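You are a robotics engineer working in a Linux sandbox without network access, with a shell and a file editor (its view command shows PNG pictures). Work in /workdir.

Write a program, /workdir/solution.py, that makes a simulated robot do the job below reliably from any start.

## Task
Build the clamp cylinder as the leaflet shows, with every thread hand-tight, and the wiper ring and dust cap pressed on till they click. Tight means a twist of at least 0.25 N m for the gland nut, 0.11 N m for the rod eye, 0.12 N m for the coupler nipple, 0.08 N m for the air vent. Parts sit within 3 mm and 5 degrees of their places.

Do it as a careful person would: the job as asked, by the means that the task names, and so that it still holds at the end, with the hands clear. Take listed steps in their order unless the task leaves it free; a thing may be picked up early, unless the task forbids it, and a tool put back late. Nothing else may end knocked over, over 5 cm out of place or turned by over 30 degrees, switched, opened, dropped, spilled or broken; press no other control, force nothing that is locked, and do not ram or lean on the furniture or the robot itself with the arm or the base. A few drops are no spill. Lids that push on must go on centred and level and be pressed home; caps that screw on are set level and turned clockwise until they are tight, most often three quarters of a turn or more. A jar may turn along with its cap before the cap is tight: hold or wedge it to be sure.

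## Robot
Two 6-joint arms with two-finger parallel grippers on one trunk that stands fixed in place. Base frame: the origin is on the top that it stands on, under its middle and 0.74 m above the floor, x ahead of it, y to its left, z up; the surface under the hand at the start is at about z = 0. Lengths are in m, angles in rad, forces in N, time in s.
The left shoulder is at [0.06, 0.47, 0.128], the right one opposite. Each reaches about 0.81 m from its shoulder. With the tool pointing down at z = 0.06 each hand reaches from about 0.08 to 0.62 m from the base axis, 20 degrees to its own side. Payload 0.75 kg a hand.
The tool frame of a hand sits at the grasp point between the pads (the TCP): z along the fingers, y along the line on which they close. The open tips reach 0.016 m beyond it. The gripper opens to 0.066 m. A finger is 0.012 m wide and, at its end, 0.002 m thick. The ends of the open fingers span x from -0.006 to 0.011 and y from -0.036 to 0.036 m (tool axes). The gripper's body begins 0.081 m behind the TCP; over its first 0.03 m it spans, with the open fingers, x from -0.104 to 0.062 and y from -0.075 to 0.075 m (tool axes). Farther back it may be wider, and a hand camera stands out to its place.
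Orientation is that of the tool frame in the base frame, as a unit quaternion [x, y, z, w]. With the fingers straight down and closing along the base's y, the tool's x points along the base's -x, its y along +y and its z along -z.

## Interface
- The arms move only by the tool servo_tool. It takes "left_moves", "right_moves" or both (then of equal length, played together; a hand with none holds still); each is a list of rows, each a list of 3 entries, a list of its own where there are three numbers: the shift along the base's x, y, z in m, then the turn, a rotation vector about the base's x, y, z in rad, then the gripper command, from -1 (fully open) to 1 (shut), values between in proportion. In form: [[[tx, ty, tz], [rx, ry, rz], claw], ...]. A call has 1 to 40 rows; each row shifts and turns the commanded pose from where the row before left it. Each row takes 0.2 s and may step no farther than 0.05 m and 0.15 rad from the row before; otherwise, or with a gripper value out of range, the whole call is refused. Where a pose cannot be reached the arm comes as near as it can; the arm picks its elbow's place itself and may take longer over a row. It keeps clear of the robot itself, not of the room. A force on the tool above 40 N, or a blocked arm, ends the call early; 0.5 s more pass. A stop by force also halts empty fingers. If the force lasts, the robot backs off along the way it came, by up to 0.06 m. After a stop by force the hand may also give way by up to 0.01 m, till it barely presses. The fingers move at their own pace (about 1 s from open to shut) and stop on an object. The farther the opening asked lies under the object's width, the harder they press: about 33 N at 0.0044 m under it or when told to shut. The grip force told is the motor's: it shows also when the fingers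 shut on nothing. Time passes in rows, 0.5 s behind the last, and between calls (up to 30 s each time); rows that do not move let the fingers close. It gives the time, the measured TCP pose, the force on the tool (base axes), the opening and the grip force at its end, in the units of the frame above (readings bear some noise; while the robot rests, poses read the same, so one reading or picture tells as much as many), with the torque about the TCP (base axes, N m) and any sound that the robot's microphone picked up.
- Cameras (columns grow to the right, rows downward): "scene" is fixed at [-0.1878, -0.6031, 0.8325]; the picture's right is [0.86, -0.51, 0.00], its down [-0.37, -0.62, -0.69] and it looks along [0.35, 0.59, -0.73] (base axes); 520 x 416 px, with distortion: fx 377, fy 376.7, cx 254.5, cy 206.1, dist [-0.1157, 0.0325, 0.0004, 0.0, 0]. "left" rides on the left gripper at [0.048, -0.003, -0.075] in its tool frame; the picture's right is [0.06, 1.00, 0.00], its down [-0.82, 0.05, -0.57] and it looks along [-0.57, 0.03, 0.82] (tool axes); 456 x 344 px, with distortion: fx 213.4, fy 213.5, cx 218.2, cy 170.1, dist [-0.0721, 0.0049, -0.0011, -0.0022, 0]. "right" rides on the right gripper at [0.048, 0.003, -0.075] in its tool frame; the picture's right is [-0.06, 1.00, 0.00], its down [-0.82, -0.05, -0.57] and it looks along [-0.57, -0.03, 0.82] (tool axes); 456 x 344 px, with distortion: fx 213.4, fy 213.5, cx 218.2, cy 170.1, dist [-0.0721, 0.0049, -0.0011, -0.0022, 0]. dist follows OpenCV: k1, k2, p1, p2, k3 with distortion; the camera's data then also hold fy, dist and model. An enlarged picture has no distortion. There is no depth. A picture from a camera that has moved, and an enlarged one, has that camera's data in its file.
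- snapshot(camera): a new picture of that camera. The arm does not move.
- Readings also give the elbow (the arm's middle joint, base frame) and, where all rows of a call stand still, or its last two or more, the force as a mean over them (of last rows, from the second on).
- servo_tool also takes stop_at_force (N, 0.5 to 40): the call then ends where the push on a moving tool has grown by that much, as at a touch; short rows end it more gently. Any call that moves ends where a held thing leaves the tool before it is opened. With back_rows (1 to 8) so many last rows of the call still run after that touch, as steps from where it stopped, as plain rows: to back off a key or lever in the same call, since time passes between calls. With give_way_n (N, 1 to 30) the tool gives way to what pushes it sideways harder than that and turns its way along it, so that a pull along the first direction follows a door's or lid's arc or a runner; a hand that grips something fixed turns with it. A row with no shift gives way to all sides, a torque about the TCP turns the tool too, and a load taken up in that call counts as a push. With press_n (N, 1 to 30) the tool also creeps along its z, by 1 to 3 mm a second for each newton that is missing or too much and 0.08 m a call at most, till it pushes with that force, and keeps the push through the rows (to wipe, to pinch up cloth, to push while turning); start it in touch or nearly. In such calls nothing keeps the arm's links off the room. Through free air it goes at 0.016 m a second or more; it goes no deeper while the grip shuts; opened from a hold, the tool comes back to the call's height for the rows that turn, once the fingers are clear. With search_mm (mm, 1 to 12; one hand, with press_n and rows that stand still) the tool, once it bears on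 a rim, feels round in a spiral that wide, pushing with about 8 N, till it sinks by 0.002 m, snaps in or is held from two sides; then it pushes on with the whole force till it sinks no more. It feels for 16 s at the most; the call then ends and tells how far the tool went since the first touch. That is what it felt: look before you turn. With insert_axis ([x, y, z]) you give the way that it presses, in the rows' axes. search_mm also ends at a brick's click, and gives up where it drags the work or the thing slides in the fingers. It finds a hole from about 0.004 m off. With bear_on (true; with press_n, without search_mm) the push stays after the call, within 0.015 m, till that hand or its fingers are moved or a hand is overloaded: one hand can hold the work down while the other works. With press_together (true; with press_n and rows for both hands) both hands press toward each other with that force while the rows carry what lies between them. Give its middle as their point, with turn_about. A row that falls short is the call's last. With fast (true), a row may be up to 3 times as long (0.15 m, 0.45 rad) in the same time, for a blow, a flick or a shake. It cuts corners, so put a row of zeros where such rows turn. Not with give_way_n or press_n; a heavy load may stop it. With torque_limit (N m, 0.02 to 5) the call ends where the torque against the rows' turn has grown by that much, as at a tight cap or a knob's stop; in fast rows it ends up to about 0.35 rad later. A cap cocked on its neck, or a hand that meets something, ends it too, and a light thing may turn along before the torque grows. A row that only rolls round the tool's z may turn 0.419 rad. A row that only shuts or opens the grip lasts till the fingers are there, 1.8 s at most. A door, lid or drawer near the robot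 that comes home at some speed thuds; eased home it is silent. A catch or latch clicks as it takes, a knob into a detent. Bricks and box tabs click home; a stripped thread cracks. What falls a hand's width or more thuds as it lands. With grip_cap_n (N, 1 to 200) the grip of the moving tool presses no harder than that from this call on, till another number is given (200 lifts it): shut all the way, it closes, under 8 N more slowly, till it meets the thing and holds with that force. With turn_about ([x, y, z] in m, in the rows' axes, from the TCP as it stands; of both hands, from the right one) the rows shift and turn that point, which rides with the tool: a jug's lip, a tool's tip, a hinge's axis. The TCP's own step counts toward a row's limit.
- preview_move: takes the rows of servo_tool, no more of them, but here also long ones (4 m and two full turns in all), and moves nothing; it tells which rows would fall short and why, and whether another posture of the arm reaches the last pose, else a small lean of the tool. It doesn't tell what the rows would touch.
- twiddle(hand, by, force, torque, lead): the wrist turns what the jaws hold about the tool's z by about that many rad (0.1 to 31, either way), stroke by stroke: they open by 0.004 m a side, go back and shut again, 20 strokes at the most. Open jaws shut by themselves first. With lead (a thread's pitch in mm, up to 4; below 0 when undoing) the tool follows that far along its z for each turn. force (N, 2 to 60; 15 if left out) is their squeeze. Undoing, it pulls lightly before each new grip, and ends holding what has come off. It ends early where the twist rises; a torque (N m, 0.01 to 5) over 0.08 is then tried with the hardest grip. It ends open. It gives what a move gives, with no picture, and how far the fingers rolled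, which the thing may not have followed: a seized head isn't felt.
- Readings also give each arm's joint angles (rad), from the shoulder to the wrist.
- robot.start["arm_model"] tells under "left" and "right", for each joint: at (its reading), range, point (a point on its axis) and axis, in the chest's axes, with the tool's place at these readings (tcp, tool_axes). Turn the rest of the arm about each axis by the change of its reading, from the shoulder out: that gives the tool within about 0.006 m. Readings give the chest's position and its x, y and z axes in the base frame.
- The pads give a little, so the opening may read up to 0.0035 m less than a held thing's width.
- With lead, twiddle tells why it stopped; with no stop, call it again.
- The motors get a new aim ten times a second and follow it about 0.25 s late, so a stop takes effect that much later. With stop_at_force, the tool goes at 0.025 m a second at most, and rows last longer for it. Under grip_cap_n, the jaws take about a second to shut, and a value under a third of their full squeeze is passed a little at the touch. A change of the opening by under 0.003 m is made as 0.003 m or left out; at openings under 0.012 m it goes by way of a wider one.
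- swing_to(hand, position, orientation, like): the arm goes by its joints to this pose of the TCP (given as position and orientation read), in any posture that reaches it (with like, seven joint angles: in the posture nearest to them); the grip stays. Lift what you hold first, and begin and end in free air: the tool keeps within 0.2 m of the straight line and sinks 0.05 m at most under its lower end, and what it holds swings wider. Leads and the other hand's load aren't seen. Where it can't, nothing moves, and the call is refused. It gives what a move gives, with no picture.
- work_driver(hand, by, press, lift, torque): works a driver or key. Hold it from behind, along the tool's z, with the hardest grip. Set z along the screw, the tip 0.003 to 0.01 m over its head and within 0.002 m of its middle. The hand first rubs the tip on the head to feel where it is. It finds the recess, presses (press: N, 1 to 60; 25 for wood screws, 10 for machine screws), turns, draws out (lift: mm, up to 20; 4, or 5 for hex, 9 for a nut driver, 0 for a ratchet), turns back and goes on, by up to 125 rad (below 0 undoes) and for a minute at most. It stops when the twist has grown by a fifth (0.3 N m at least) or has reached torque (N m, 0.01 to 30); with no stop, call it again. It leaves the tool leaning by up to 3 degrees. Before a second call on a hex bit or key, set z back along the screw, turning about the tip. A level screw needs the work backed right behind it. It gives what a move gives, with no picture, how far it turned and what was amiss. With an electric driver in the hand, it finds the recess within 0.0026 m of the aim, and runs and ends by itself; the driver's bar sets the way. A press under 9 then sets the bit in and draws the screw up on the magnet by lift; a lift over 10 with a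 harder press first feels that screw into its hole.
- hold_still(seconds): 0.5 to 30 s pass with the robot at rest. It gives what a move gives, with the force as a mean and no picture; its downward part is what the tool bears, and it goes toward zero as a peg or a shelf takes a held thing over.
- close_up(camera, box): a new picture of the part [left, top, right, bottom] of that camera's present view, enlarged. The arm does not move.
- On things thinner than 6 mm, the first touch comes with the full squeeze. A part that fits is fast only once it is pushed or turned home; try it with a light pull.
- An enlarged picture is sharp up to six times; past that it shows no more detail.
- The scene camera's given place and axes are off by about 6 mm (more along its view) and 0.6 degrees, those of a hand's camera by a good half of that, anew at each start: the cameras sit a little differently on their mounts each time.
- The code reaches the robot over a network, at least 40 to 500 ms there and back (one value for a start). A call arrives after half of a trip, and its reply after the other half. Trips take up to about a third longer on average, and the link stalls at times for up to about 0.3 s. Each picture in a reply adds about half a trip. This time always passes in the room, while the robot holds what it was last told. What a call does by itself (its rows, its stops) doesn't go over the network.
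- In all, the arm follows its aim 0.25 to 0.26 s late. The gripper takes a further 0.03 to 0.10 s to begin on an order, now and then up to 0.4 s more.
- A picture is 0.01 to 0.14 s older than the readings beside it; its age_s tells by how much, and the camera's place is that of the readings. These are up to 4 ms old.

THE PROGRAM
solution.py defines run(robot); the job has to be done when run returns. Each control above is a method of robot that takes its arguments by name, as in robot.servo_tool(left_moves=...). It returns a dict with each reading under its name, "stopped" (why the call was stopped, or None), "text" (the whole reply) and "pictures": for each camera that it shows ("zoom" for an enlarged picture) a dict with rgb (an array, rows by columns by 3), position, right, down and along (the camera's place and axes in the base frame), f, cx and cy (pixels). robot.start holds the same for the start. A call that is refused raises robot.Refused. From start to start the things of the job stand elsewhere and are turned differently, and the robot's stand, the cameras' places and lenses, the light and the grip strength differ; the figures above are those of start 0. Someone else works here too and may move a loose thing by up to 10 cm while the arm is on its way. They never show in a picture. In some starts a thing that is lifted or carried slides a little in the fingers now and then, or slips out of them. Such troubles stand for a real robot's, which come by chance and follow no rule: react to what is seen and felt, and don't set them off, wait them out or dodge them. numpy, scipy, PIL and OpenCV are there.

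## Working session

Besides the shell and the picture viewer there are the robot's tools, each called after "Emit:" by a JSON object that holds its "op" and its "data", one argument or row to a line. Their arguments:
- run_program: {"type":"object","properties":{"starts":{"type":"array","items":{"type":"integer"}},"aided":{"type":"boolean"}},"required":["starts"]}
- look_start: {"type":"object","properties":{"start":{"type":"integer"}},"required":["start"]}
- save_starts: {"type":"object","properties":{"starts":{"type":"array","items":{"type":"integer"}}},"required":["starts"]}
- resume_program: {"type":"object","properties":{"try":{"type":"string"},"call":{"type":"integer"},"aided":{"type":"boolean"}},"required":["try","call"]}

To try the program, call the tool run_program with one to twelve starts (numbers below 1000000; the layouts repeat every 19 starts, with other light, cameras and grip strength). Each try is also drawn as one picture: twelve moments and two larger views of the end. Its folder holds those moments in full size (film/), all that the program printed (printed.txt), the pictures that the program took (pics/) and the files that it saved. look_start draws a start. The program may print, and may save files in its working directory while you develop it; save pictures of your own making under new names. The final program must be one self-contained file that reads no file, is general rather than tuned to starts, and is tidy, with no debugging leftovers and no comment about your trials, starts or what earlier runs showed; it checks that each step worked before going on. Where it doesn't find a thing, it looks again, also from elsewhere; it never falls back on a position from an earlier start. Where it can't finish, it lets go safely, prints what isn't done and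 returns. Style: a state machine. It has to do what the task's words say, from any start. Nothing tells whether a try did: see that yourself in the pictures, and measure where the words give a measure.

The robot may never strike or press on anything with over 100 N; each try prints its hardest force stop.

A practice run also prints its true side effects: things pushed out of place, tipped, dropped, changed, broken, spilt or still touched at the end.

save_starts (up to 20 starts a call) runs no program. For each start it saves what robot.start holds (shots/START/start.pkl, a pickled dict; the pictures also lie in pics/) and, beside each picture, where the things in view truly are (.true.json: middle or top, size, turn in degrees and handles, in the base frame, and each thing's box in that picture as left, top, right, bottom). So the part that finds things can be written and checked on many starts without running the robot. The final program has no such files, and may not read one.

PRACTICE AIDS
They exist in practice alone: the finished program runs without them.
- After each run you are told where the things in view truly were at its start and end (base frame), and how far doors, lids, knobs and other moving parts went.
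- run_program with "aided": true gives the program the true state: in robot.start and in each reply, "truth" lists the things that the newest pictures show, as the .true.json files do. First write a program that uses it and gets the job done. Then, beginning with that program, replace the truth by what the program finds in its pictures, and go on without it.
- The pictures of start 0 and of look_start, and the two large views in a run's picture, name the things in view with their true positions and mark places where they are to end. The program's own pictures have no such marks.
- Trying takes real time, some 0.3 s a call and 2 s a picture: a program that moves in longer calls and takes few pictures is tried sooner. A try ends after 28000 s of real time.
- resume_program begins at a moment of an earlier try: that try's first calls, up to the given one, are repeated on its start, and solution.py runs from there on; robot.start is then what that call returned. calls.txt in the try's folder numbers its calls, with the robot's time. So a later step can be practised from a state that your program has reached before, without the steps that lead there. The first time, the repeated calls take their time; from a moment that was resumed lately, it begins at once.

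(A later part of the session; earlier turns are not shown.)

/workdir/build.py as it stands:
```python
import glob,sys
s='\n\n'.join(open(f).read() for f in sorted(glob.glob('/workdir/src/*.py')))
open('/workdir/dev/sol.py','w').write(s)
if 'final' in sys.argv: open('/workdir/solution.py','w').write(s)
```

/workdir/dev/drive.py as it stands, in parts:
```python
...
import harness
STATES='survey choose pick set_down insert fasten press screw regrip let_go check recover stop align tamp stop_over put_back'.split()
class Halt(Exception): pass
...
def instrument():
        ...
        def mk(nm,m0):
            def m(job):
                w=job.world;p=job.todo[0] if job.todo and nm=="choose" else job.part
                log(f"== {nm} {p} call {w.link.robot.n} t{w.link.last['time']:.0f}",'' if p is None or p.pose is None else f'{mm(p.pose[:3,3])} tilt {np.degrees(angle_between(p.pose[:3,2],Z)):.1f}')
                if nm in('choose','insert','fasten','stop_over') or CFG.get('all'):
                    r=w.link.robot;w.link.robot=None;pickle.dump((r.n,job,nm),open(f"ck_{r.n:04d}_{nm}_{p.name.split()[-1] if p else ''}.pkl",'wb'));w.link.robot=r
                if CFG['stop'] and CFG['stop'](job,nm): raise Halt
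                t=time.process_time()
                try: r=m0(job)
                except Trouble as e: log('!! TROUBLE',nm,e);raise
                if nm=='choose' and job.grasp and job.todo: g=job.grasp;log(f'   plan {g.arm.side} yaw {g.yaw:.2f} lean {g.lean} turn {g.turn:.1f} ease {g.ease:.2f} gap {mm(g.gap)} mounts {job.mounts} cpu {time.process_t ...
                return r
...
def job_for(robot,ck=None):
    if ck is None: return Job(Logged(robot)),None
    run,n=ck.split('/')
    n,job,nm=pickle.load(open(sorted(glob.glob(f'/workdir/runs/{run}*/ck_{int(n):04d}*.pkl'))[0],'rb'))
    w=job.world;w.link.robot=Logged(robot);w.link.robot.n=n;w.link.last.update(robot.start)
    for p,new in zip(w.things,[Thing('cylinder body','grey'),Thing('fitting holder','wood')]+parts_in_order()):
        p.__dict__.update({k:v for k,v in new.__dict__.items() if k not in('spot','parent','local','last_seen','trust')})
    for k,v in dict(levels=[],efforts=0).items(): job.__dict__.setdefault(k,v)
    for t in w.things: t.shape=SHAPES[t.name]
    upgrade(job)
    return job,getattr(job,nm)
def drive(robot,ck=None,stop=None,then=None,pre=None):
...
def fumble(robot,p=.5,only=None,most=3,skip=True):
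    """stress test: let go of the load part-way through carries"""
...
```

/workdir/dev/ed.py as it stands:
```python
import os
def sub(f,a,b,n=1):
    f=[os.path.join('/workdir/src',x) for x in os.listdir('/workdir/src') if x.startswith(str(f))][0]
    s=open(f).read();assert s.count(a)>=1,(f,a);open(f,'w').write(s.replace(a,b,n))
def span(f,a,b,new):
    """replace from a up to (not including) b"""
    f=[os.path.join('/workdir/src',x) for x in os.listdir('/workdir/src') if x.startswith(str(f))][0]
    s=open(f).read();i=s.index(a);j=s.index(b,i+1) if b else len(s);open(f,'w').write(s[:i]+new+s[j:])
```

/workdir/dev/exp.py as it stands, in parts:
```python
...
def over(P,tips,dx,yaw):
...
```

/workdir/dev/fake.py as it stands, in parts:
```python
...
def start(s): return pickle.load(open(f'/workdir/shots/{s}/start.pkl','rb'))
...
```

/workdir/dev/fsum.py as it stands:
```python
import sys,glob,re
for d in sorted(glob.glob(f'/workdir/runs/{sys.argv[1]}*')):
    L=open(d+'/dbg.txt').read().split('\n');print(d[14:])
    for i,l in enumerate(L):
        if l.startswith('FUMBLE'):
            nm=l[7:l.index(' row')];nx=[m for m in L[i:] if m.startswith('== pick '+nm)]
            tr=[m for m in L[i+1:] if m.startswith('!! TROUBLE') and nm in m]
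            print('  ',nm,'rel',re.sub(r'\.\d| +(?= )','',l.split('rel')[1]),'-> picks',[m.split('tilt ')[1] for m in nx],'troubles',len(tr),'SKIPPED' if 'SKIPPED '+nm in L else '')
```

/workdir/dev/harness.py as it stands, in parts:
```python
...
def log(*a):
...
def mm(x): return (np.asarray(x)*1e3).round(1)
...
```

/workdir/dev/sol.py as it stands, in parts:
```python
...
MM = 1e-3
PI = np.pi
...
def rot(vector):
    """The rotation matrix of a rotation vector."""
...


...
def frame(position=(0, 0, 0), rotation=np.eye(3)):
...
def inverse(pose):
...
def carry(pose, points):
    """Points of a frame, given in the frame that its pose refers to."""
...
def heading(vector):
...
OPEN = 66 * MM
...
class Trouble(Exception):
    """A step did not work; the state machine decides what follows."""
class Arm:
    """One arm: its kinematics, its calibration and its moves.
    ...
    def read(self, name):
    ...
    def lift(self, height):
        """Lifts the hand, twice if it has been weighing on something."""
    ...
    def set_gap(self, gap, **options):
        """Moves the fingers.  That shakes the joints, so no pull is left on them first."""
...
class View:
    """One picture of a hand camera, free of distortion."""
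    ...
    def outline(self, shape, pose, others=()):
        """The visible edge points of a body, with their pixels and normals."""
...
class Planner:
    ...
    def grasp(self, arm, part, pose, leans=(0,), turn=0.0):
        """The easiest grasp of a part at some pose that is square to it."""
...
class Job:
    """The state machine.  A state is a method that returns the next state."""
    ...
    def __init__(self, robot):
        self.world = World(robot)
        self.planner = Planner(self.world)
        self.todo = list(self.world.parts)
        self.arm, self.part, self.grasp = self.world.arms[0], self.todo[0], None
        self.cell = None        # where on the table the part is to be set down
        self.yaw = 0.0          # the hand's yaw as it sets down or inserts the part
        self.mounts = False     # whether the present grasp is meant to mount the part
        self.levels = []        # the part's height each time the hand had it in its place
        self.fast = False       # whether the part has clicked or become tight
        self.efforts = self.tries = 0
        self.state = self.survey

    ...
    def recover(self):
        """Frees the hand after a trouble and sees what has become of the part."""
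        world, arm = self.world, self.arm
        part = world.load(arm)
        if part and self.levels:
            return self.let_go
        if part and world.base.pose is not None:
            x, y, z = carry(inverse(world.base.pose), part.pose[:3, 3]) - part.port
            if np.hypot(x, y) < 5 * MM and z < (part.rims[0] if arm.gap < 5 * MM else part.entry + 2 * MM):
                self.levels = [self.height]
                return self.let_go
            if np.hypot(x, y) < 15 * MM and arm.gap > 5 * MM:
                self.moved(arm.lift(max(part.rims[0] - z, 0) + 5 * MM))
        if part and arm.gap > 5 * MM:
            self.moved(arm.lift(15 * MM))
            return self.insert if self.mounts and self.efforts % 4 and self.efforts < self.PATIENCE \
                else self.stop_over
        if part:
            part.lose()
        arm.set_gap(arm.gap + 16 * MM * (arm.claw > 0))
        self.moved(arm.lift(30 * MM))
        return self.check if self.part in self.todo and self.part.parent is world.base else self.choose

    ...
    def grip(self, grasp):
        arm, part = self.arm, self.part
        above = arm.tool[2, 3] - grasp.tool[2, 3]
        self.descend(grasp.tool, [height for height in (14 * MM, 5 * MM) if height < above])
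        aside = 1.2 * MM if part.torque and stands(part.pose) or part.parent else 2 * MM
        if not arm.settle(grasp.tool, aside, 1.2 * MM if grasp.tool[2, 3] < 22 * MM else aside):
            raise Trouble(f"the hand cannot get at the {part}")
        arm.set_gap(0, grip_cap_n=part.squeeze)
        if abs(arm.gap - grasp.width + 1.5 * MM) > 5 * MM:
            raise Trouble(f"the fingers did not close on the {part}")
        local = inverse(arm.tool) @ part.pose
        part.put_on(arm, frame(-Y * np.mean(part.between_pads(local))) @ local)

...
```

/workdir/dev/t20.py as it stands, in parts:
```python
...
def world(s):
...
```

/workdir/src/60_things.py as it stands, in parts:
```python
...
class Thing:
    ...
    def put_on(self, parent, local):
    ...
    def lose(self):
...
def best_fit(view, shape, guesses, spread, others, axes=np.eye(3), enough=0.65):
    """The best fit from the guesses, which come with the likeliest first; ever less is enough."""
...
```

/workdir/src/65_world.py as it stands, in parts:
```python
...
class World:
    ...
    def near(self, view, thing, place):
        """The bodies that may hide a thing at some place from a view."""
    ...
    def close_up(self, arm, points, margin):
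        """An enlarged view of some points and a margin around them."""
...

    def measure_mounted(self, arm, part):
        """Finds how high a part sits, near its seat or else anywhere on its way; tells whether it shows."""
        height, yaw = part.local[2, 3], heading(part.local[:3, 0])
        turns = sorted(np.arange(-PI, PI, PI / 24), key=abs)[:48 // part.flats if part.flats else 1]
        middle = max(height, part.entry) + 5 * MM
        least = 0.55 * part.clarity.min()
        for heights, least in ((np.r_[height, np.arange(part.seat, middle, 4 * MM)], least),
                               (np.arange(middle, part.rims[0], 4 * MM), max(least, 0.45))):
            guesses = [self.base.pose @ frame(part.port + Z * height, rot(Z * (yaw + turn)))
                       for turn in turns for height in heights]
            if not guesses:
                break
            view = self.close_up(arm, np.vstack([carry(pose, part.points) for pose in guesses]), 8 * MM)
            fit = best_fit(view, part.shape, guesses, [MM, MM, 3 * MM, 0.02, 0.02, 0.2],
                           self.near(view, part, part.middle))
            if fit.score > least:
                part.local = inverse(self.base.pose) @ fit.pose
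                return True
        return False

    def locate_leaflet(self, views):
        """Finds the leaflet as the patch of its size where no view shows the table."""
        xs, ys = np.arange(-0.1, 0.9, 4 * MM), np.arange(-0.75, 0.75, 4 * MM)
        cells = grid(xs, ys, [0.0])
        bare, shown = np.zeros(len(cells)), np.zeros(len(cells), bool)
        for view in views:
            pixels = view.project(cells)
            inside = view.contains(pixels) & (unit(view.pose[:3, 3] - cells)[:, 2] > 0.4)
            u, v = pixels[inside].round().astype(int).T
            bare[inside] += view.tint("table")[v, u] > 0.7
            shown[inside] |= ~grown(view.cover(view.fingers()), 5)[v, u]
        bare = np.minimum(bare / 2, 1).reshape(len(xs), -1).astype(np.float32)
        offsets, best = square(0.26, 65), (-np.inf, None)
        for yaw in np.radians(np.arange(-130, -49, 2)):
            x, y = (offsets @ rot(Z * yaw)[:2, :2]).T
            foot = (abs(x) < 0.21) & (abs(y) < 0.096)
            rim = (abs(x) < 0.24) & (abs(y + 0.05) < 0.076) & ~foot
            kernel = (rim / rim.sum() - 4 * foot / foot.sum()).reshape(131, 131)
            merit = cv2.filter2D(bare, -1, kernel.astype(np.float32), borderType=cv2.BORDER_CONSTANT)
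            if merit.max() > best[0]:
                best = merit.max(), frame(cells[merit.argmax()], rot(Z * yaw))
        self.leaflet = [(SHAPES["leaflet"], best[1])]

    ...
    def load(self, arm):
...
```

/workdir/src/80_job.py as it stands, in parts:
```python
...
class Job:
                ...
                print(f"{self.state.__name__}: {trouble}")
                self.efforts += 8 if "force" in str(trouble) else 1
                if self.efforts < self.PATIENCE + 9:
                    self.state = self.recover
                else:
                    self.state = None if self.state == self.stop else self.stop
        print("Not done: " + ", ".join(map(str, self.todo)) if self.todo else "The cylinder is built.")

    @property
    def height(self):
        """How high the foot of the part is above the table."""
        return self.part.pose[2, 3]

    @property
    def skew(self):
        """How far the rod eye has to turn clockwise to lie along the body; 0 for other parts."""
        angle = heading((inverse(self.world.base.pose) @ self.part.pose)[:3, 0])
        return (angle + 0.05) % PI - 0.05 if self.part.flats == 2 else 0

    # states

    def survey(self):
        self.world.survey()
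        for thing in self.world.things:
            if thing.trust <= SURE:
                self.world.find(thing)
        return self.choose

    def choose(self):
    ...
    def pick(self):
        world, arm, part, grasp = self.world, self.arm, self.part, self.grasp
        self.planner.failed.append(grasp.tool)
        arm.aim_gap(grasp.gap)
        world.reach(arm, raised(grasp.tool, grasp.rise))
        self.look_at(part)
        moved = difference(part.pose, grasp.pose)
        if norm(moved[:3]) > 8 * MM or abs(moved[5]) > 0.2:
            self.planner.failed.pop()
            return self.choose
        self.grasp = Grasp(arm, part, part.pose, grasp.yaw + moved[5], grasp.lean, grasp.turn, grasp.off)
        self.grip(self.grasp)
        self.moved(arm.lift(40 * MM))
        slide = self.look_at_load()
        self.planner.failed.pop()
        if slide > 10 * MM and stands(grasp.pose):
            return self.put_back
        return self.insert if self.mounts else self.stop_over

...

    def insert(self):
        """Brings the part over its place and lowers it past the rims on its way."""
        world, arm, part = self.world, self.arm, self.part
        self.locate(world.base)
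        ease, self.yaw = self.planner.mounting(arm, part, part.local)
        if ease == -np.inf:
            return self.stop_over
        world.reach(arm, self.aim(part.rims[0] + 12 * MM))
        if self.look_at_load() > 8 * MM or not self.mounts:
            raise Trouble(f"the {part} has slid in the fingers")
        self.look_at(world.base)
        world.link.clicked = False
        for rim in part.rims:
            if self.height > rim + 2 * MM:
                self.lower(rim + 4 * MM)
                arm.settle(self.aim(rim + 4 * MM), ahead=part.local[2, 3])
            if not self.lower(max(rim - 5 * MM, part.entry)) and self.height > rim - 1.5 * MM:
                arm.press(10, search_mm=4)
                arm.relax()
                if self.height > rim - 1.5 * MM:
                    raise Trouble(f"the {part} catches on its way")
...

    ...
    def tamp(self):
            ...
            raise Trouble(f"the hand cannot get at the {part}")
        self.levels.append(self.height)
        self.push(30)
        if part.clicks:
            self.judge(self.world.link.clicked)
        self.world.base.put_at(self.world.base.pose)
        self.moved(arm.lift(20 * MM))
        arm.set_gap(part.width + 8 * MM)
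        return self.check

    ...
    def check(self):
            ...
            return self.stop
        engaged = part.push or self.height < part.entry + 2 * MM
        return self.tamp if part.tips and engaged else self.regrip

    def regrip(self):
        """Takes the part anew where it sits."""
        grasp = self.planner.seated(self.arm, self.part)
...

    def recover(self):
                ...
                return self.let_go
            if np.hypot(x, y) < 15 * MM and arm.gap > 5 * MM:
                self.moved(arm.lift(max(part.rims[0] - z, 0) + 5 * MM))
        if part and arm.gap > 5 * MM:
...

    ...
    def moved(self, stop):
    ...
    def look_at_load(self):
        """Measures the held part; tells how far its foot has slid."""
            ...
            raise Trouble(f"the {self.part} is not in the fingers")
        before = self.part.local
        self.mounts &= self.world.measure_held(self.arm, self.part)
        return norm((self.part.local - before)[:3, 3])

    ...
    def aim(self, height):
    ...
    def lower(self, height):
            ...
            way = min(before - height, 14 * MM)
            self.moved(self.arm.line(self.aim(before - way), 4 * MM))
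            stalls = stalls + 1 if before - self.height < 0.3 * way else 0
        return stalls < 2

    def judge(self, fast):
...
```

```bash
cd /workdir/runs/068_start2017; python3 - <<'E'
import glob,json,cv2,numpy as np
calls=[l.split() for l in open('calls.txt')]
pc=[int(c[0]) for c in calls if c[3] in('snapshot','close_up')]
P=sorted(glob.glob('pics/*.png'),key=lambda f:int(f[5:].split('_')[0]))[3:]
ims=[]
for c,f in zip(pc,P):
    k=int(f[5:].split('_')[0])
    if 685<=k<=730 and len(ims)<15:
        im=cv2.resize(cv2.imread(f),(300,226));j=json.load(open(f[:-3]+'json'));cv2.putText(im,f"{c} z{j['position'][2]:.3f}",(4,16),0,.55,(0,255,255),2);ims.append(im)
while len(ims)%5: ims.append(0*ims[0])
cv2.imwrite('/tmp/a.png',np.vstack([np.hstack(ims[i:i+5]) for i in range(0,len(ims),5)]))
E
```

```text
(no output)
```

View /tmp/a.png

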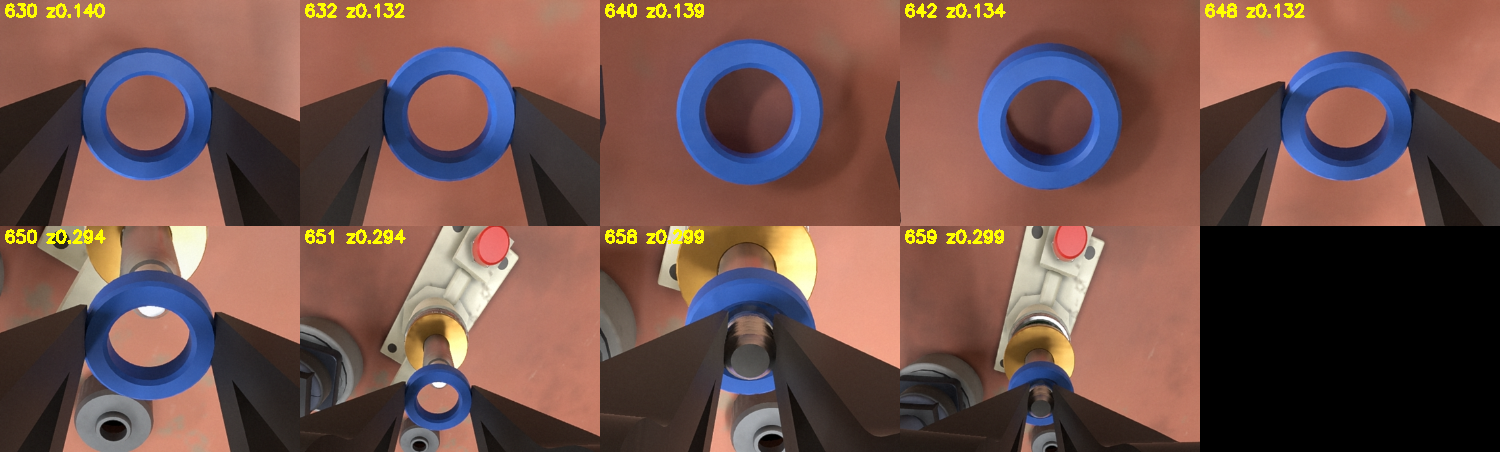

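```bash
cd /workdir/dev; python3 - <<'E'
from ed import *
sub(80,'''        self.mounts = False     #''','''        self.gap = 0.0          # the opening as the fingers closed on the part
        self.mounts = False     #''')
sub(80,'''            if np.hypot(x, y) < 5 * MM and z < (part.rims[0] if arm.gap < 5 * MM else part.entry + 2 * MM):
''','''            slipped = arm.gap < self.gap - 4 * MM       # the fingers may now hold what it goes over
            if np.hypot(x, y) < 6 * MM and z < (part.rims[0] if slipped else part.entry) + 2 * MM:
''')
sub(80,'''        local = inverse(arm.tool) @ part.pose
        part.put_on(arm,''','''        self.gap, local = arm.gap, inverse(arm.tool) @ part.pose
        part.put_on(arm,''')
E
cat >> drive.py <<'E'
def fumble_low(robot):
    """stress test: let go of the load while it is being lowered past the first rim"""
    rng=np.random.default_rng(int(abs(robot.start['left_position'][0]*1e4+robot.start['pictures']['left']['f']*1e3)))
    fumble(robot,0);S={'job':None,'at':{}};i0=sol.Job.insert;l0=sol.Arm.line
    def insert(job):
        S['job']=job
        try: return i0(job)
        finally: S['job']=None
    def line(arm,*a,**k):
        r=l0(arm,*a,**k);j=S['job']
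        if j and not r:
            p=j.part;at=S['at'].setdefault(p.name,p.rims[0]+6*MM-rng.random()*min(40*MM,p.rims[0]-p.entry+4*MM))
            if j.height<at:
                S['at'][p.name]=-1;told=rng.random()<.7
                arm.set_gap(min(arm.gap+8*MM,OPEN));arm.lift(min(max(0,p.size[2]-p.waist+p.depth+2*MM),8*MM));arm.set_gap(0)
                log('FUMBLE',p,'row 0 rel',mm([j.height,arm.gap]),told);return 'fumbled' if told else None
        return r
    sol.Job.insert=insert;sol.Arm.line=line
E
cd ..; python3 build.py; cat > solution.py <<'E'
import sys; sys.path.insert(0,'/workdir/dev')
from drive import *
def run(robot): fumble_low(robot);drive(robot)
E
cp solution.py dev/wrapper_fumble_low.py
```

```text
(no output)
```

Emit:
{"op": "run_program", "data": {
  "starts": [2017,2012,2018,2020]
}}

```text
start 2017: the program ran to its end; ended at 3090 s after 1174 calls; force stops 2, the hardest at 46 N; side effects: none; picture: runs/069_start2017/film.png
truly, at the start (base frame, m): cylinder body middle [0.12, 0.099, 0.056], turned 79.0 degrees; piston rod middle [0.248, 0.113, 0.08], turned -116.0 degrees; stop tube middle [0.254, 0.195, 0.015], turned 157.0 degrees; return spring middle [0.199, 0.318, 0.027], turned 142.0 degrees; guide bush middle [0.286, 0.46, 0.011], turned 23.0 degrees; rod seal middle [0.097, 0.33, 0.004], turned 89.0 degrees; coupler nipple middle [0.11, -0.309, 0.011], turned -35.0 degrees; air vent middle [0.252, 0.038, 0.009], turned 62.0 degrees; dust cap middle [0.226, -0.218, 0.011], turned 9.0 degrees; gland nut middle [0.148, -0.065, 0.02], turned -61.0 degrees; wiper ring middle [0.263, -0.118, 0.006], turned 118.0 degrees; rod eye middle [-0.002, -0.296, 0.011], turned 94.0 degrees; leaflet middle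 [0.47, 0.273, 0.133], turned -89.0 degrees; fitting holder middle [0.1, -0.225, 0.01], turned -90.0 degrees
truly, at the end (base frame, m): cylinder body middle [0.119, 0.101, 0.056], turned 79.0 degrees; piston rod middle [0.117, 0.09, 0.104], turned -143.0 degrees; stop tube middle [0.254, 0.195, 0.015], turned 157.0 degrees; return spring middle [0.199, 0.318, 0.027], turned 142.0 degrees; guide bush middle [0.286, 0.46, 0.011], turned 23.0 degrees; rod seal middle [0.097, 0.33, 0.004], turned 89.0 degrees; coupler nipple middle [0.131, 0.162, 0.063], turned 60.0 degrees; air vent middle [0.105, 0.031, 0.095], turned 90.0 degrees; dust cap middle [0.131, 0.162, 0.076], turned -39.0 degrees; gland nut middle [0.148, -0.065, 0.02], turned -61.0 degrees; wiper ring middle [0.263, -0.118, 0.006], turned 118.0 degrees; rod eye middle [-0.002, -0.296, 0.011], turned 94.0 degrees; leaflet middle [0.47, 0.273, 0.133], turned -89.0 degrees; fitting holder middle [0.1, -0.225, 0.01], turned -90.0 degrees
insert: fumbled
insert: the air vent has slid in the fingers
insert: stopped in row 3 (left hand): the force on the tool passed its limit at 46 N (the readings are from after the stop); the commanded pose is now the measured one
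set_down: the coupler nipple is not where it was
stop_over: stopped in row 9 (left hand): the held thing left the tool; the commanded pose is now the measured one
insert: fumbled
insert: fumbled
pick: the piston rod is not where it was
pick: the piston rod is not where it was
pick: the piston rod is not where it was
pick: the piston rod is not where it was
pick: the piston rod is not where it was
pick: the piston rod is not where it was
pick: the piston rod is not where it was
pick: the piston rod is not where it was
pick: the piston rod is not where it was
pick: the piston rod is not where it was
pick: the piston rod is not where it was
pick: the piston rod is not where it was
pick: the piston rod is not where it was
SKIPPED piston rod
The cylinder is built.

start 2012: the program ran to its end; ended at 2001 s after 1130 calls; force stops 0; side effects: none; picture: runs/069_start2012/film.png
truly, at the start (base frame, m): cylinder body middle [0.31, -0.066, 0.056], turned 100.0 degrees; piston rod middle [0.124, 0.03, 0.08], turned 48.0 degrees; stop tube middle [0.265, 0.103, 0.015], turned 126.0 degrees; return spring middle [-0.002, 0.279, 0.027], turned 39.0 degrees; guide bush middle [0.237, 0.358, 0.011], turned -159.0 degrees; rod seal middle [0.321, 0.335, 0.004], turned -10.0 degrees; coupler nipple middle [0.193, 0.061, 0.011], turned -53.0 degrees; air vent middle [0.223, -0.058, 0.009], turned 91.0 degrees; dust cap middle [0.16, -0.387, 0.011], turned 19.0 degrees; gland nut middle [0.182, -0.288, 0.02], turned 175.0 degrees; wiper ring middle [0.432, -0.269, 0.006], turned -3.0 degrees; rod eye middle [0.134, -0.099, 0.011], turned 143.0 degrees; leaflet middle [0.487, 0.192, 0.133], turned -91.0 degrees; fitting holder middle [0.1, -0.225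, 0.01], turned -90.0 degrees
truly, at the end (base frame, m): cylinder body middle [0.309, -0.066, 0.056], turned 99.0 degrees; piston rod middle [0.311, -0.078, 0.104], turned -93.0 degrees; guide bush middle [0.311, -0.078, 0.109], turned 129.0 degrees; rod seal middle [0.311, -0.078, 0.124], turned 152.0 degrees; coupler nipple middle [0.299, -0.005, 0.063], turned -135.0 degrees; air vent middle [0.321, -0.137, 0.095], turned 88.0 degrees; dust cap middle [0.299, -0.005, 0.076], turned -103.0 degrees; gland nut middle [0.311, -0.078, 0.119], turned -17.0 degrees; wiper ring middle [0.311, -0.078, 0.139], turned 27.0 degrees; rod eye middle [0.311, -0.078, 0.195], turned -81.0 degrees; leaflet middle [0.487, 0.192, 0.133], turned -91.0 degrees; fitting holder middle [0.1, -0.225, 0.01], turned -90.0 degrees
insert: fumbled
insert: fumbled
insert: fumbled
insert: the dust cap has slid in the fingers
insert: fumbled
insert: fumbled
insert: fumbled
choose: the guide bush is nowhere to be seen
insert: fumbled
choose: the rod seal is nowhere to be seen
insert: fumbled
insert: fumbled
insert: the rod eye catches on its way
insert: the rod eye has slid in the fingers
The cylinder is built.

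start 2018: the program ran to its end; ended at 2755 s after 1451 calls; force stops 2, the hardest at 46 N; side effects: none; picture: runs/069_start2018/film.png
truly, at the start (base frame, m): cylinder body middle [0.048, 0.177, 0.056], turned -81.0 degrees; piston rod middle [0.307, 0.1, 0.08], turned -133.0 degrees; stop tube middle [0.226, 0.18, 0.015], turned -12.0 degrees; return spring middle [0.244, 0.312, 0.027], turned 4.0 degrees; guide bush middle [0.148, 0.28, 0.011], turned 10.0 degrees; rod seal middle [0.185, -0.028, 0.004], turned 64.0 degrees; coupler nipple middle [0.194, -0.444, 0.011], turned -144.0 degrees; air vent middle [0.233, -0.074, 0.009], turned -91.0 degrees; dust cap middle [0.324, -0.259, 0.011], turned -84.0 degrees; gland nut middle [0.273, -0.002, 0.02], turned -167.0 degrees; wiper ring middle [0.388, -0.315, 0.006], turned -151.0 degrees; rod eye middle [0.13, -0.345, 0.011], turned -103.0 degrees; leaflet middle [0.484, 0.212, 0.133], turned -86.0 degrees; fitting holder middle [0.1, -0.225, 0.01], turned -90.0 degrees
truly, at the end (base frame, m): cylinder body middle [0.05, 0.184, 0.056], turned -81.0 degrees; piston rod middle [0.048, 0.195, 0.104], turned 32.0 degrees; air vent middle [0.039, 0.254, 0.095], turned -59.0 degrees; dust cap middle [0.06, 0.122, 0.076], turned -74.0 degrees; gland nut middle [0.048, 0.195, 0.119], turned 81.0 degrees; wiper ring middle [0.048, 0.195, 0.14], turned -94.0 degrees; rod eye middle [0.048, 0.195, 0.195], turned -82.0 degrees; leaflet middle [0.484, 0.212, 0.133], turned -86.0 degrees; fitting holder middle [0.1, -0.225, 0.01], turned -90.0 degrees
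pick: the coupler nipple is not where it was
insert: fumbled
insert: fumbled
insert: fumbled
insert: fumbled
insert: stopped in row 3 (left hand): the force on the tool passed its limit at 46 N (the readings are from after the stop); the commanded pose is now the measured one
tamp: the hand cannot get at the rod seal
check: the rod seal is not in its place
choose: the rod seal is nowhere to be seen
check: the rod seal is not in its place
choose: the rod seal is nowhere to be seen
check: the rod seal is not in its place
choose: the rod seal is nowhere to be seen
check: the rod seal is not in its place
SKIPPED rod seal
insert: fumbled
insert: the gland nut has slid in the fingers
insert: stopped in row 3 (left hand): the force on the tool passed its limit at 43 N (the readings are from after the stop); the commanded pose is now the measured one
check: the wiper ring is not in its place
choose: the wiper ring is nowhere to be seen
check: the wiper ring is not in its place
choose: the wiper ring is nowhere to be seen
check: the wiper ring is not in its place
choose: the wiper ring is nowhere to be seen
check: the wiper ring is not in its place
choose: the wiper ring is nowhere to be seen
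check: the wiper ring is not in its place
SKIPPED wiper ring
insert: fumbled
The cylinder is built.

start 2020: the program ran to its end; ended at 2056 s after 1078 calls; force stops 2, the hardest at 40 N; side effects: none; picture: runs/069_start2020/film.png
truly, at the start (base frame, m): cylinder body middle [0.274, -0.076, 0.056], turned 122.0 degrees; piston rod middle [0.044, 0.328, 0.08], turned -54.0 degrees; stop tube middle [0.085, 0.16, 0.015], turned 82.0 degrees; return spring middle [0.153, 0.185, 0.027], turned -119.0 degrees; guide bush middle [0.23, 0.213, 0.011], turned 89.0 degrees; rod seal middle [0.15, 0.071, 0.004], turned -134.0 degrees; coupler nipple middle [0.137, -0.262, 0.012], turned -179.0 degrees; air vent middle [0.132, 0.013, 0.009], turned -70.0 degrees; dust cap middle [0.073, -0.156, 0.011], turned -161.0 degrees; gland nut middle [0.193, -0.345, 0.02], turned 13.0 degrees; wiper ring middle [0.005, -0.276, 0.006], turned 90.0 degrees; rod eye middle [0.258, -0.244, 0.011], turned 11.0 degrees; leaflet middle [0.478, 0.107, 0.133], turned -88.0 degrees; fitting holder middle [0.099, -0.258, 0.01], turned -90.0 degrees
truly, at the end (base frame, m): cylinder body middle [0.27, -0.072, 0.056], turned 121.0 degrees; piston rod middle [0.277, -0.082, 0.104], turned -7.0 degrees; rod seal middle [0.276, -0.082, 0.124], turned 109.0 degrees; air vent middle [0.307, -0.134, 0.095], turned 100.0 degrees; dust cap middle [0.238, -0.019, 0.076], turned -160.0 degrees; gland nut middle [0.276, -0.082, 0.119], turned 169.0 degrees; wiper ring middle [0.276, -0.082, 0.139], turned 49.0 degrees; rod eye middle [0.276, -0.082, 0.195], turned -57.0 degrees; fitting holder middle [0.097, -0.258, 0.01], turned -90.0 degrees
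insert: fumbled
insert: fumbled
check: the coupler nipple is not in its place
insert: fumbled
choose: the piston rod is nowhere to be seen
insert: stopped in row 4 (right hand): the force on the tool passed its limit at 40 N (the readings are from after the stop); the commanded pose is now the measured one
insert: fumbled
insert: the guide bush catches on its way
insert: fumbled
insert: the gland nut catches on its way
insert: stopped in row 3 (right hand): the force on the tool passed its limit at 40 N (the readings are from after the stop); the commanded pose is now the measured one
insert: fumbled
insert: the rod eye has slid in the fingers
The cylinder is built.
```

```bash
cd /workdir; python3 dev/fsum.py 069
```

```text
069_start2012
   air vent rel  [85 16. ] True -> picks [] troubles 0 
   coupler nipple rel  [55 21] True -> picks ['0.0'] troubles 0 
   dust cap rel  [77 22. ] True -> picks ['0.0'] troubles 1 
   piston rod rel  [93 0. ] True -> picks [] troubles 0 
   stop tube rel  [150 17] False -> picks [] troubles 0 
   return spring rel  [145 17] True -> picks [] troubles 0 
   guide bush rel  [187 0. ] True -> picks [] troubles 1 
   rod seal rel  [197 0. ] True -> picks [] troubles 1 
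   gland nut rel  [176 0] True -> picks [] troubles 0 
   wiper ring rel  [146 17] True -> picks [] troubles 0 
   rod eye rel  [189 15] False -> picks ['0.0'] troubles 2 
069_start2017
   air vent rel  [95. 11] True -> picks ['0.0'] troubles 1 
   coupler nipple rel  [62 13] False -> picks ['90.0', '90.0', '90.0', '0.0'] troubles 1 
   dust cap rel  [73 22. ] True -> picks [] troubles 0 
   piston rod rel  [117 0. ] True -> picks ['28.2', '27.5', '21.1', '27.7', '31.3', '25.2', '27.3', '27.8', '9.3', '0.0', '28.5', '31.3', '31.8', '28.9', '21.2', '29.7'] troubles 13 SKIPPED
069_start2018
   air vent rel  [91 15] False -> picks [] troubles 0 
   coupler nipple rel  [47 21. ] False -> picks [] troubles 0 
   dust cap rel  [74 21] False -> picks [] troubles 0 
   piston rod rel  [88 10] True -> picks [] troubles 0 
   stop tube rel  [175 0. ] True -> picks [] troubles 0 
   return spring rel  [158 10] True -> picks [] troubles 0 
   guide bush rel  [185 0. ] True -> picks [] troubles 0 
   rod seal rel  [184 0. ] False -> picks [] troubles 8 SKIPPED
   gland nut rel  [160 56] True -> picks [] troubles 1 
   wiper ring rel  [185 0. ] False -> picks [] troubles 9 SKIPPED
   rod eye rel  [183 15] True -> picks ['0.0'] troubles 0 
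069_start2020
   air vent rel  [88. 15] True -> picks ['0.0'] troubles 0 
   coupler nipple rel  [54 0. ] True -> picks ['90.0', '90.0', '0.0'] troubles 1 
   dust cap rel  [74 21] False -> picks [] troubles 0 
   piston rod rel  [116 0. ] True -> picks [] troubles 1 
   stop tube rel  [185 0. ] False -> picks [] troubles 0 
   return spring rel  [152 10] True -> picks [] troubles 0 
   guide bush rel  [194 0. ] False -> picks [] troubles 1 
   rod seal rel  [182 0. ] True -> picks [] troubles 0 
   gland nut rel  [178 2] False -> picks [] troubles 1 
   wiper ring rel  [170 10] False -> picks [] troubles 0 
   rod eye rel  [189 15] True -> picks ['0.0'] troubles 1 
```

```bash
cd /workdir/runs/069_start2018; sed -n '/FUMBLE rod seal/,/nowhere/p' dbg.txt | grep "^==\|MOUNT\|TROUB\|settled" | cut -c1-170 | head -16; sed -n '/FUMBLE wiper/,/SKIPPED/p' dbg.txt | grep "== check\|MOUNT" | cut -c1-150 | head -6; python3 /workdir/mont.py $(ls v_*mounted_rod_seal* | head -3) $(ls v_*mounted_wiper* | head -3) -c 3 -s 0.8 -o /tmp/a.png
```

```text
!! TROUBLE insert stopped in row 3 (left hand): the force on the tool passed its limit at 46 N (the readings are from after the stop); the commanded pose is now the measu
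== recover rod seal call 570 t962 [ 50.4 191.2 181.3] tilt 2.1
== let_go rod seal call 570 t962 [ 50.4 191.2 181.3] tilt 2.1
== check rod seal call 572 t966 [ 51.6 194.4 181.3] tilt 2.1
   574 MOUNTED rod seal True e [0.71, 0.48, 0.46, 0.46] n [200, 115] [ -0.6   0.2 159.5] axis [-11.    8.9 999.9] change [ -0.6   0.2 -21.8  -0.5  24.8  -2.1] of 11
== tamp rod seal call 574 t966 [ 51.8 194.9 159.5] tilt 0.8
     settled False [-0.2 -1.1  5.1 -7.3 -1.   1.2] -> [ -0.1  -1.8   3.2 -15.   -1.   -3.5] in 4
!! TROUBLE tamp the hand cannot get at the rod seal
== recover rod seal call 581 t975 [ 51.8 194.9 159.5] tilt 0.8
== check rod seal call 583 t978 [ 51.8 194.9 159.5] tilt 0.8
   586 MOUNTED rod seal True e [0.61, 0.23, 0.22, 0.2] n [168, 130] [  0.1  -2.  161. ] axis [  -6.9   -1.5 1000. ] change [ 0.7 -2.2  1.5 10.3  4.1 -0.1] of 12
== tamp rod seal call 586 t980 [ 49.9 193.8 161. ] tilt 0.4
     settled True [ 1.  -0.8  3.9 -8.2 -0.5 -1.8] -> [ 0.7  0.5 -0.6  4.5 -2.1 -0.8] in 4
== check rod seal call 600 t1001 [ 49.9 193.8 161. ] tilt 0.4
   604 MOUNTED rod seal False e [0.27, 0.26, 0.25, 0.17] n [168, 131] [  0.1  -2.  161. ] axis [  -6.9   -1.5 1000. ] change [0. 0. 0. 0. 0. 0.] of 18
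!! TROUBLE check the rod seal is not in its place
== check wiper ring call 973 t1791 [ 51.3 194.8 179.6] tilt 1.9
   975 MOUNTED wiper ring False e [0.33, 0.33, 0.31, 0.3] n [275, 156] [  0.    0.  179.6] axis [-31.5   8.5 999.5] change [0. 0. 0. 0. 0. 0.] of 15
== check wiper ring call 1040 t1935 [ 51.5 194.6 135. ] tilt 0.0
   1045 MOUNTED wiper ring False e [0.34, 0.27, 0.26, 0.24] n [190, 149] [  0.   0. 135.] axis [   0.    0. 1000.] change [0. 0. 0. 0. 0. 0.] of 15
== check wiper ring call 1107 t2091 [ 51.5 194.6 135. ] tilt 0.0
   1112 MOUNTED wiper ring False e [0.34, 0.28, 0.27, 0.23] n [192, 143] [  0.   0. 135.] axis [   0.    0. 1000.] change [0. 0. 0. 0. 0. 0.] of 15
```

View /tmp/a.png

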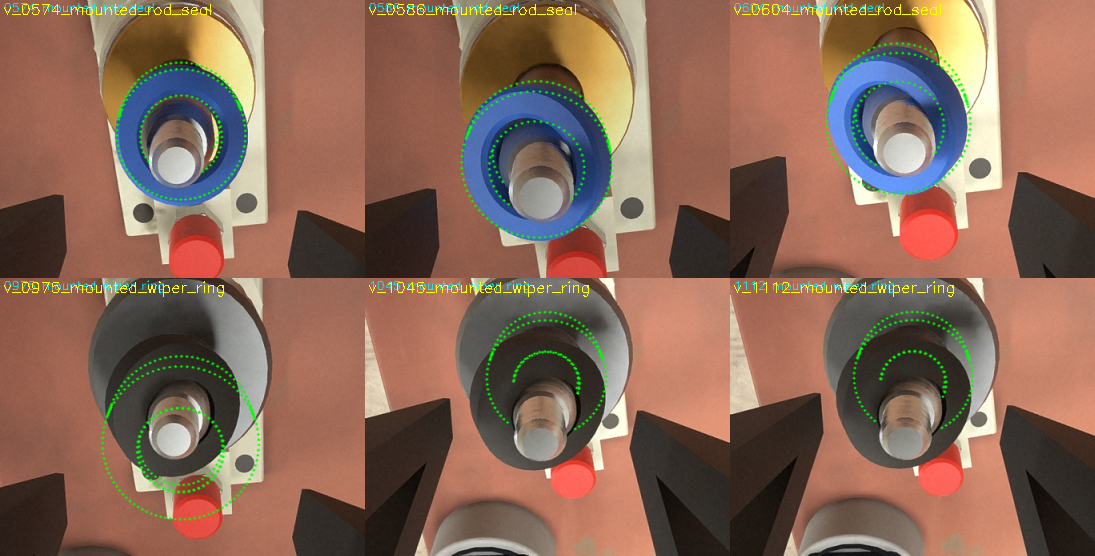

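```bash
cd /workdir/dev; python3 - <<'E'
from ed import *
import re
f='/workdir/src/80_job.py';s=open(f).read()
s=s.replace("return self.insert if self.mounts","return self.approach if self.mounts");open(f,'w').write(s)
sub(80,'''    def insert(self):
        """Brings the part over its place and lowers it past the rims on its way."""
''','''    def approach(self):
        """Brings the part over its place and measures both."""
''')
sub(80,'''        world.link.clicked = False
        for rim in part.rims:''','''        world.link.clicked = False
        return self.insert

    def insert(self):
        """Lowers the part past the rims on its way."""
        arm, part = self.arm, self.part
        for rim in part.rims:''')
sub(80,'''        engaged = part.push or self.height < part.entry + 2 * MM
''','''        engaged = self.height < part.entry + (30 if part.push else 2) * MM
''')
sub(80,'''        """Takes the part anew where it sits."""''','''        """Takes the part anew where it sits, or where it has caught on its way."""''')
sub(80,'''        self.levels.append(self.height)
        return self.fasten
''','''        self.levels.append(self.height)
        if self.height < self.part.entry + 10 * MM:
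            return self.fasten
        self.yaw = grasp.yaw
        self.look_at_load()
        return self.insert
''')
sub(80,'''            if np.hypot(x, y) < 15 * MM and arm.gap > 5 * MM:
''','''            if np.hypot(x, y) < 25 * MM and arm.gap < 5 * MM:       # it may have fallen into its place
                return self.let_go
            if np.hypot(x, y) < 15 * MM:
''')
sub(80,'''        before = self.part.local
        self.mounts &=''','''        self.gap, before = self.arm.gap, self.part.local
        self.mounts &=''')
sub(80,'''            slipped = arm.gap < self.gap - 4 * MM       # the fingers may now hold what it goes over
            if np.hypot(x, y) < 6 * MM and z < (part.rims[0] if slipped else part.entry) + 2 * MM:''','''            if np.hypot(x, y) < 6 * MM and z < (part.rims[0] if self.slipped else part.entry) + 2 * MM:''')
sub(80,'''    # states
''','''    @property
    def slipped(self):
        """Whether the fingers have closed further: on nothing, or on what the part goes over."""
        return self.arm.gap < self.gap - 4 * MM

    # states
''')
sub(80,"# the opening as the fingers closed on the part","# the fingers' opening when they last had the part for sure")
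sub(80,'''            self.moved(self.arm.line(self.aim(before - way), 4 * MM))
''','''            self.moved(self.arm.line(self.aim(before - way), 4 * MM))
            if self.slipped:
                raise Trouble(f"the {self.part} has slipped from the fingers")
''')
span(65,"    def measure_mounted","    def locate_leaflet",'''    def measure_mounted(self, arm, part):
        """Finds a part near its seat, else on its way or cocked on a rim; tells whether it shows."""
        height, yaw = part.local[2, 3], heading(part.local[:3, 0])
        turns = sorted(np.arange(-PI, PI, PI / 24), key=abs)[:48 // part.flats if part.flats else 1]
        middle, cocks = max(height, part.entry) + 5 * MM, [rot(Z * k * PI / 3) @ X * 0.3 for k in range(6)]
        for heights, tilts, least, slack in (
                (np.r_[height, np.arange(part.seat, middle, 4 * MM)], [0 * X], 0.55 * part.clarity.min(), 1),
                (np.arange(middle, part.rims[0], 4 * MM), [0 * X], 0.45, 1),
                (np.r_[part.rims, part.rims - 5 * MM], cocks, 0.5, 5)):
            guesses = [self.base.pose @ frame(part.port + Z * height, rot(tilt) @ rot(Z * (yaw + turn)))
                       for turn in turns for height in heights for tilt in tilts]
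            if not guesses:
                continue
            view = self.close_up(arm, np.vstack([carry(pose, part.points) for pose in guesses]), 8 * MM)
            spread = [slack * MM, slack * MM, 3 * MM, 0.02 * slack, 0.02 * slack, 0.2]
            fit = best_fit(view, part.shape, guesses, spread, self.near(view, part, part.middle))
            if fit.score > least:
                part.local = inverse(self.base.pose) @ fit.pose
                return True
        return False

''')
f='/workdir/dev/drive.py';s=open(f).read()
s=s.replace("stop_over put_back'","stop_over put_back approach'").replace("dict(levels=[],efforts=0)","dict(levels=[],efforts=0,gap=0.)").replace("if nm in('choose','insert','fasten','stop_over')","if nm in('choose','approach','fasten','stop_over')");open(f,'w').write(s)
E
cd ..; python3 build.py; awk 'length>110 {print FILENAME": "FNR}' src/*.py; cd dev; cat > t56.py <<'E'
import sys,pickle,glob;sys.path.insert(0,'/workdir/dev')
from drive import *
ims=[]
for run,items in (('069_start2018',[('seal',604),('ring',975),('ring',1045)]),('069_start2020',[('nipple',None)])):
    L={e[0]:e for e in load('/workdir/runs/'+run)}
    for nm,k in items:
        if k is None: k=int([l for l in open(f'/workdir/runs/{run}/dbg.txt') if 'MOUNTED coupler nipple False' in l][0].split()[0])
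        ck=[f for f in sorted(glob.glob(f'/workdir/runs/{run}/ck_*choose_{nm}.pkl')) if int(f.split('ck_')[1][:4])>=k][0]
        n,job,_=pickle.load(open(ck,'rb'));w=job.world;p=job.todo[0]
        for j in range(k-8,k+1): w.link.last.update(L[j][3])
        v=View(L[k][3]['pictures']['zoom'],job.arm);w.close_up=lambda *a:v
        for p in [p]+job.todo[1:3]*(nm=='seal'):
            p.put_on(w.base,frame(p.port+Z*p.entry));S=[];b0=best_fit
            def b(*a): f=b0(*a);S.append(round(float(f.score),2));return f
            sol.best_fit=b;r=w.measure_mounted(job.arm,p)
            print(k,p,r,S,mm(p.local[:3,3]),mm(p.local[:3,2]))
            im=v.rgb[:,:,::-1].copy()
            for u in v.outline(p.shape,p.pose)[1]: cv2.circle(im,tuple(u.astype(int)),1,(0,255,0),-1)
            if p is job.todo[0]: ims.append(im)
            p.lose()
cv2.imwrite('/tmp/a.png',cv2.resize(np.hstack(ims),None,fx=.7,fy=.7))
E
python3 t56.py
```

```text
604 rod seal True [0.1, 0.29, 0.62] [  0.6  -0.6 160.6] [  45.5 -386.2  921.3]
604 gland nut False [0.12, 0.15, 0.21] [  0.    0.  105.5] [   0.    0. 1000.]
604 wiper ring False [0.08, 0.25, 0.45] [  0.   0. 135.] [   0.    0. 1000.]
975 wiper ring False [0.22, 0.34, 0.45] [  0.   0. 135.] [   0.    0. 1000.]
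1045 wiper ring False [0.05, 0.34, 0.47] [  0.   0. 135.] [   0.    0. 1000.]
272 coupler nipple False [0.04, 0.02, 0.05] [74.  0. 48.] [   0.    0. 1000.]
```

View /tmp/a.png

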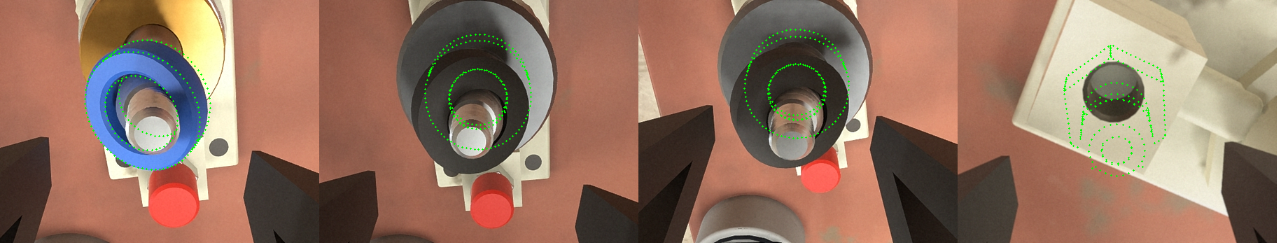

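```bash
cd /workdir/dev; cat > t57.py <<'E'
import sys,pickle,glob;sys.path.insert(0,'/workdir/dev')
from drive import *
R={}
for run in ('061_start2001','061_start2003','061_start2005','061_start2008','061_start2010'):
    L={e[0]:e for e in load('/workdir/runs/'+run)}
    for nm in 'cap tube spring bush seal nut ring eye'.split():
        k,job,_=pickle.load(open(sorted(glob.glob(f'/workdir/runs/{run}/ck_*choose_{nm}.pkl'))[0],'rb'));w=job.world;p=job.todo[0]
        v=View(L[k][3]['pictures']['zoom'],job.arm);w.close_up=lambda *a:v
        p.put_on(w.base,frame(p.port+Z*p.entry));S=[];b0=best_fit
        def b(*a): f=b0(*a);S.append(round(float(f.score),2));return f
        sol.best_fit=b;w.measure_mounted(job.arm,p);R.setdefault(nm,[]).append(S)
for k in R: print(k,R[k])
E
python3 t57.py
```

```text
cap [[0.09, 0.05, 0.2], [0.03, -0.02, 0.06], [0.09, 0.08, 0.12], [0.08, 0.09, 0.25], [0.14, 0.05, 0.18]]
tube [[0.19, 0.36, 0.25], [0.18, 0.53], [0.19, 0.41, 0.41], [0.12, 0.44, 0.45], [0.12, 0.43, 0.46]]
spring [[0.24, 0.09, 0.36], [0.29, 0.1, 0.23], [0.31], [0.37], [0.39]]
bush [[0.71], [0.63], [0.44], [0.49], [0.68]]
seal [[0.09, 0.12, 0.05], [0.19, 0.11, 0.09], [0.16, 0.16, 0.15], [0.2, 0.19, 0.24], [0.25, 0.17, 0.15]]
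nut [[0.11, 0.09, 0.32], [0.08, 0.17, 0.26], [0.16, 0.15, 0.24], [0.11, 0.09, 0.15], [0.13, 0.15, 0.26]]
ring [[0.3, 0.21, 0.22], [0.29, 0.08, 0.13], [0.27, 0.11, 0.12], [0.26, 0.1, 0.3], [0.31, 0.13, 0.13]]
eye [[0.04, -0.0, 0.16], [0.2, 0.21, 0.33], [0.1, 0.14, 0.2], [0.01, 0.09, 0.15], [0.19, 0.23, 0.27]]
```

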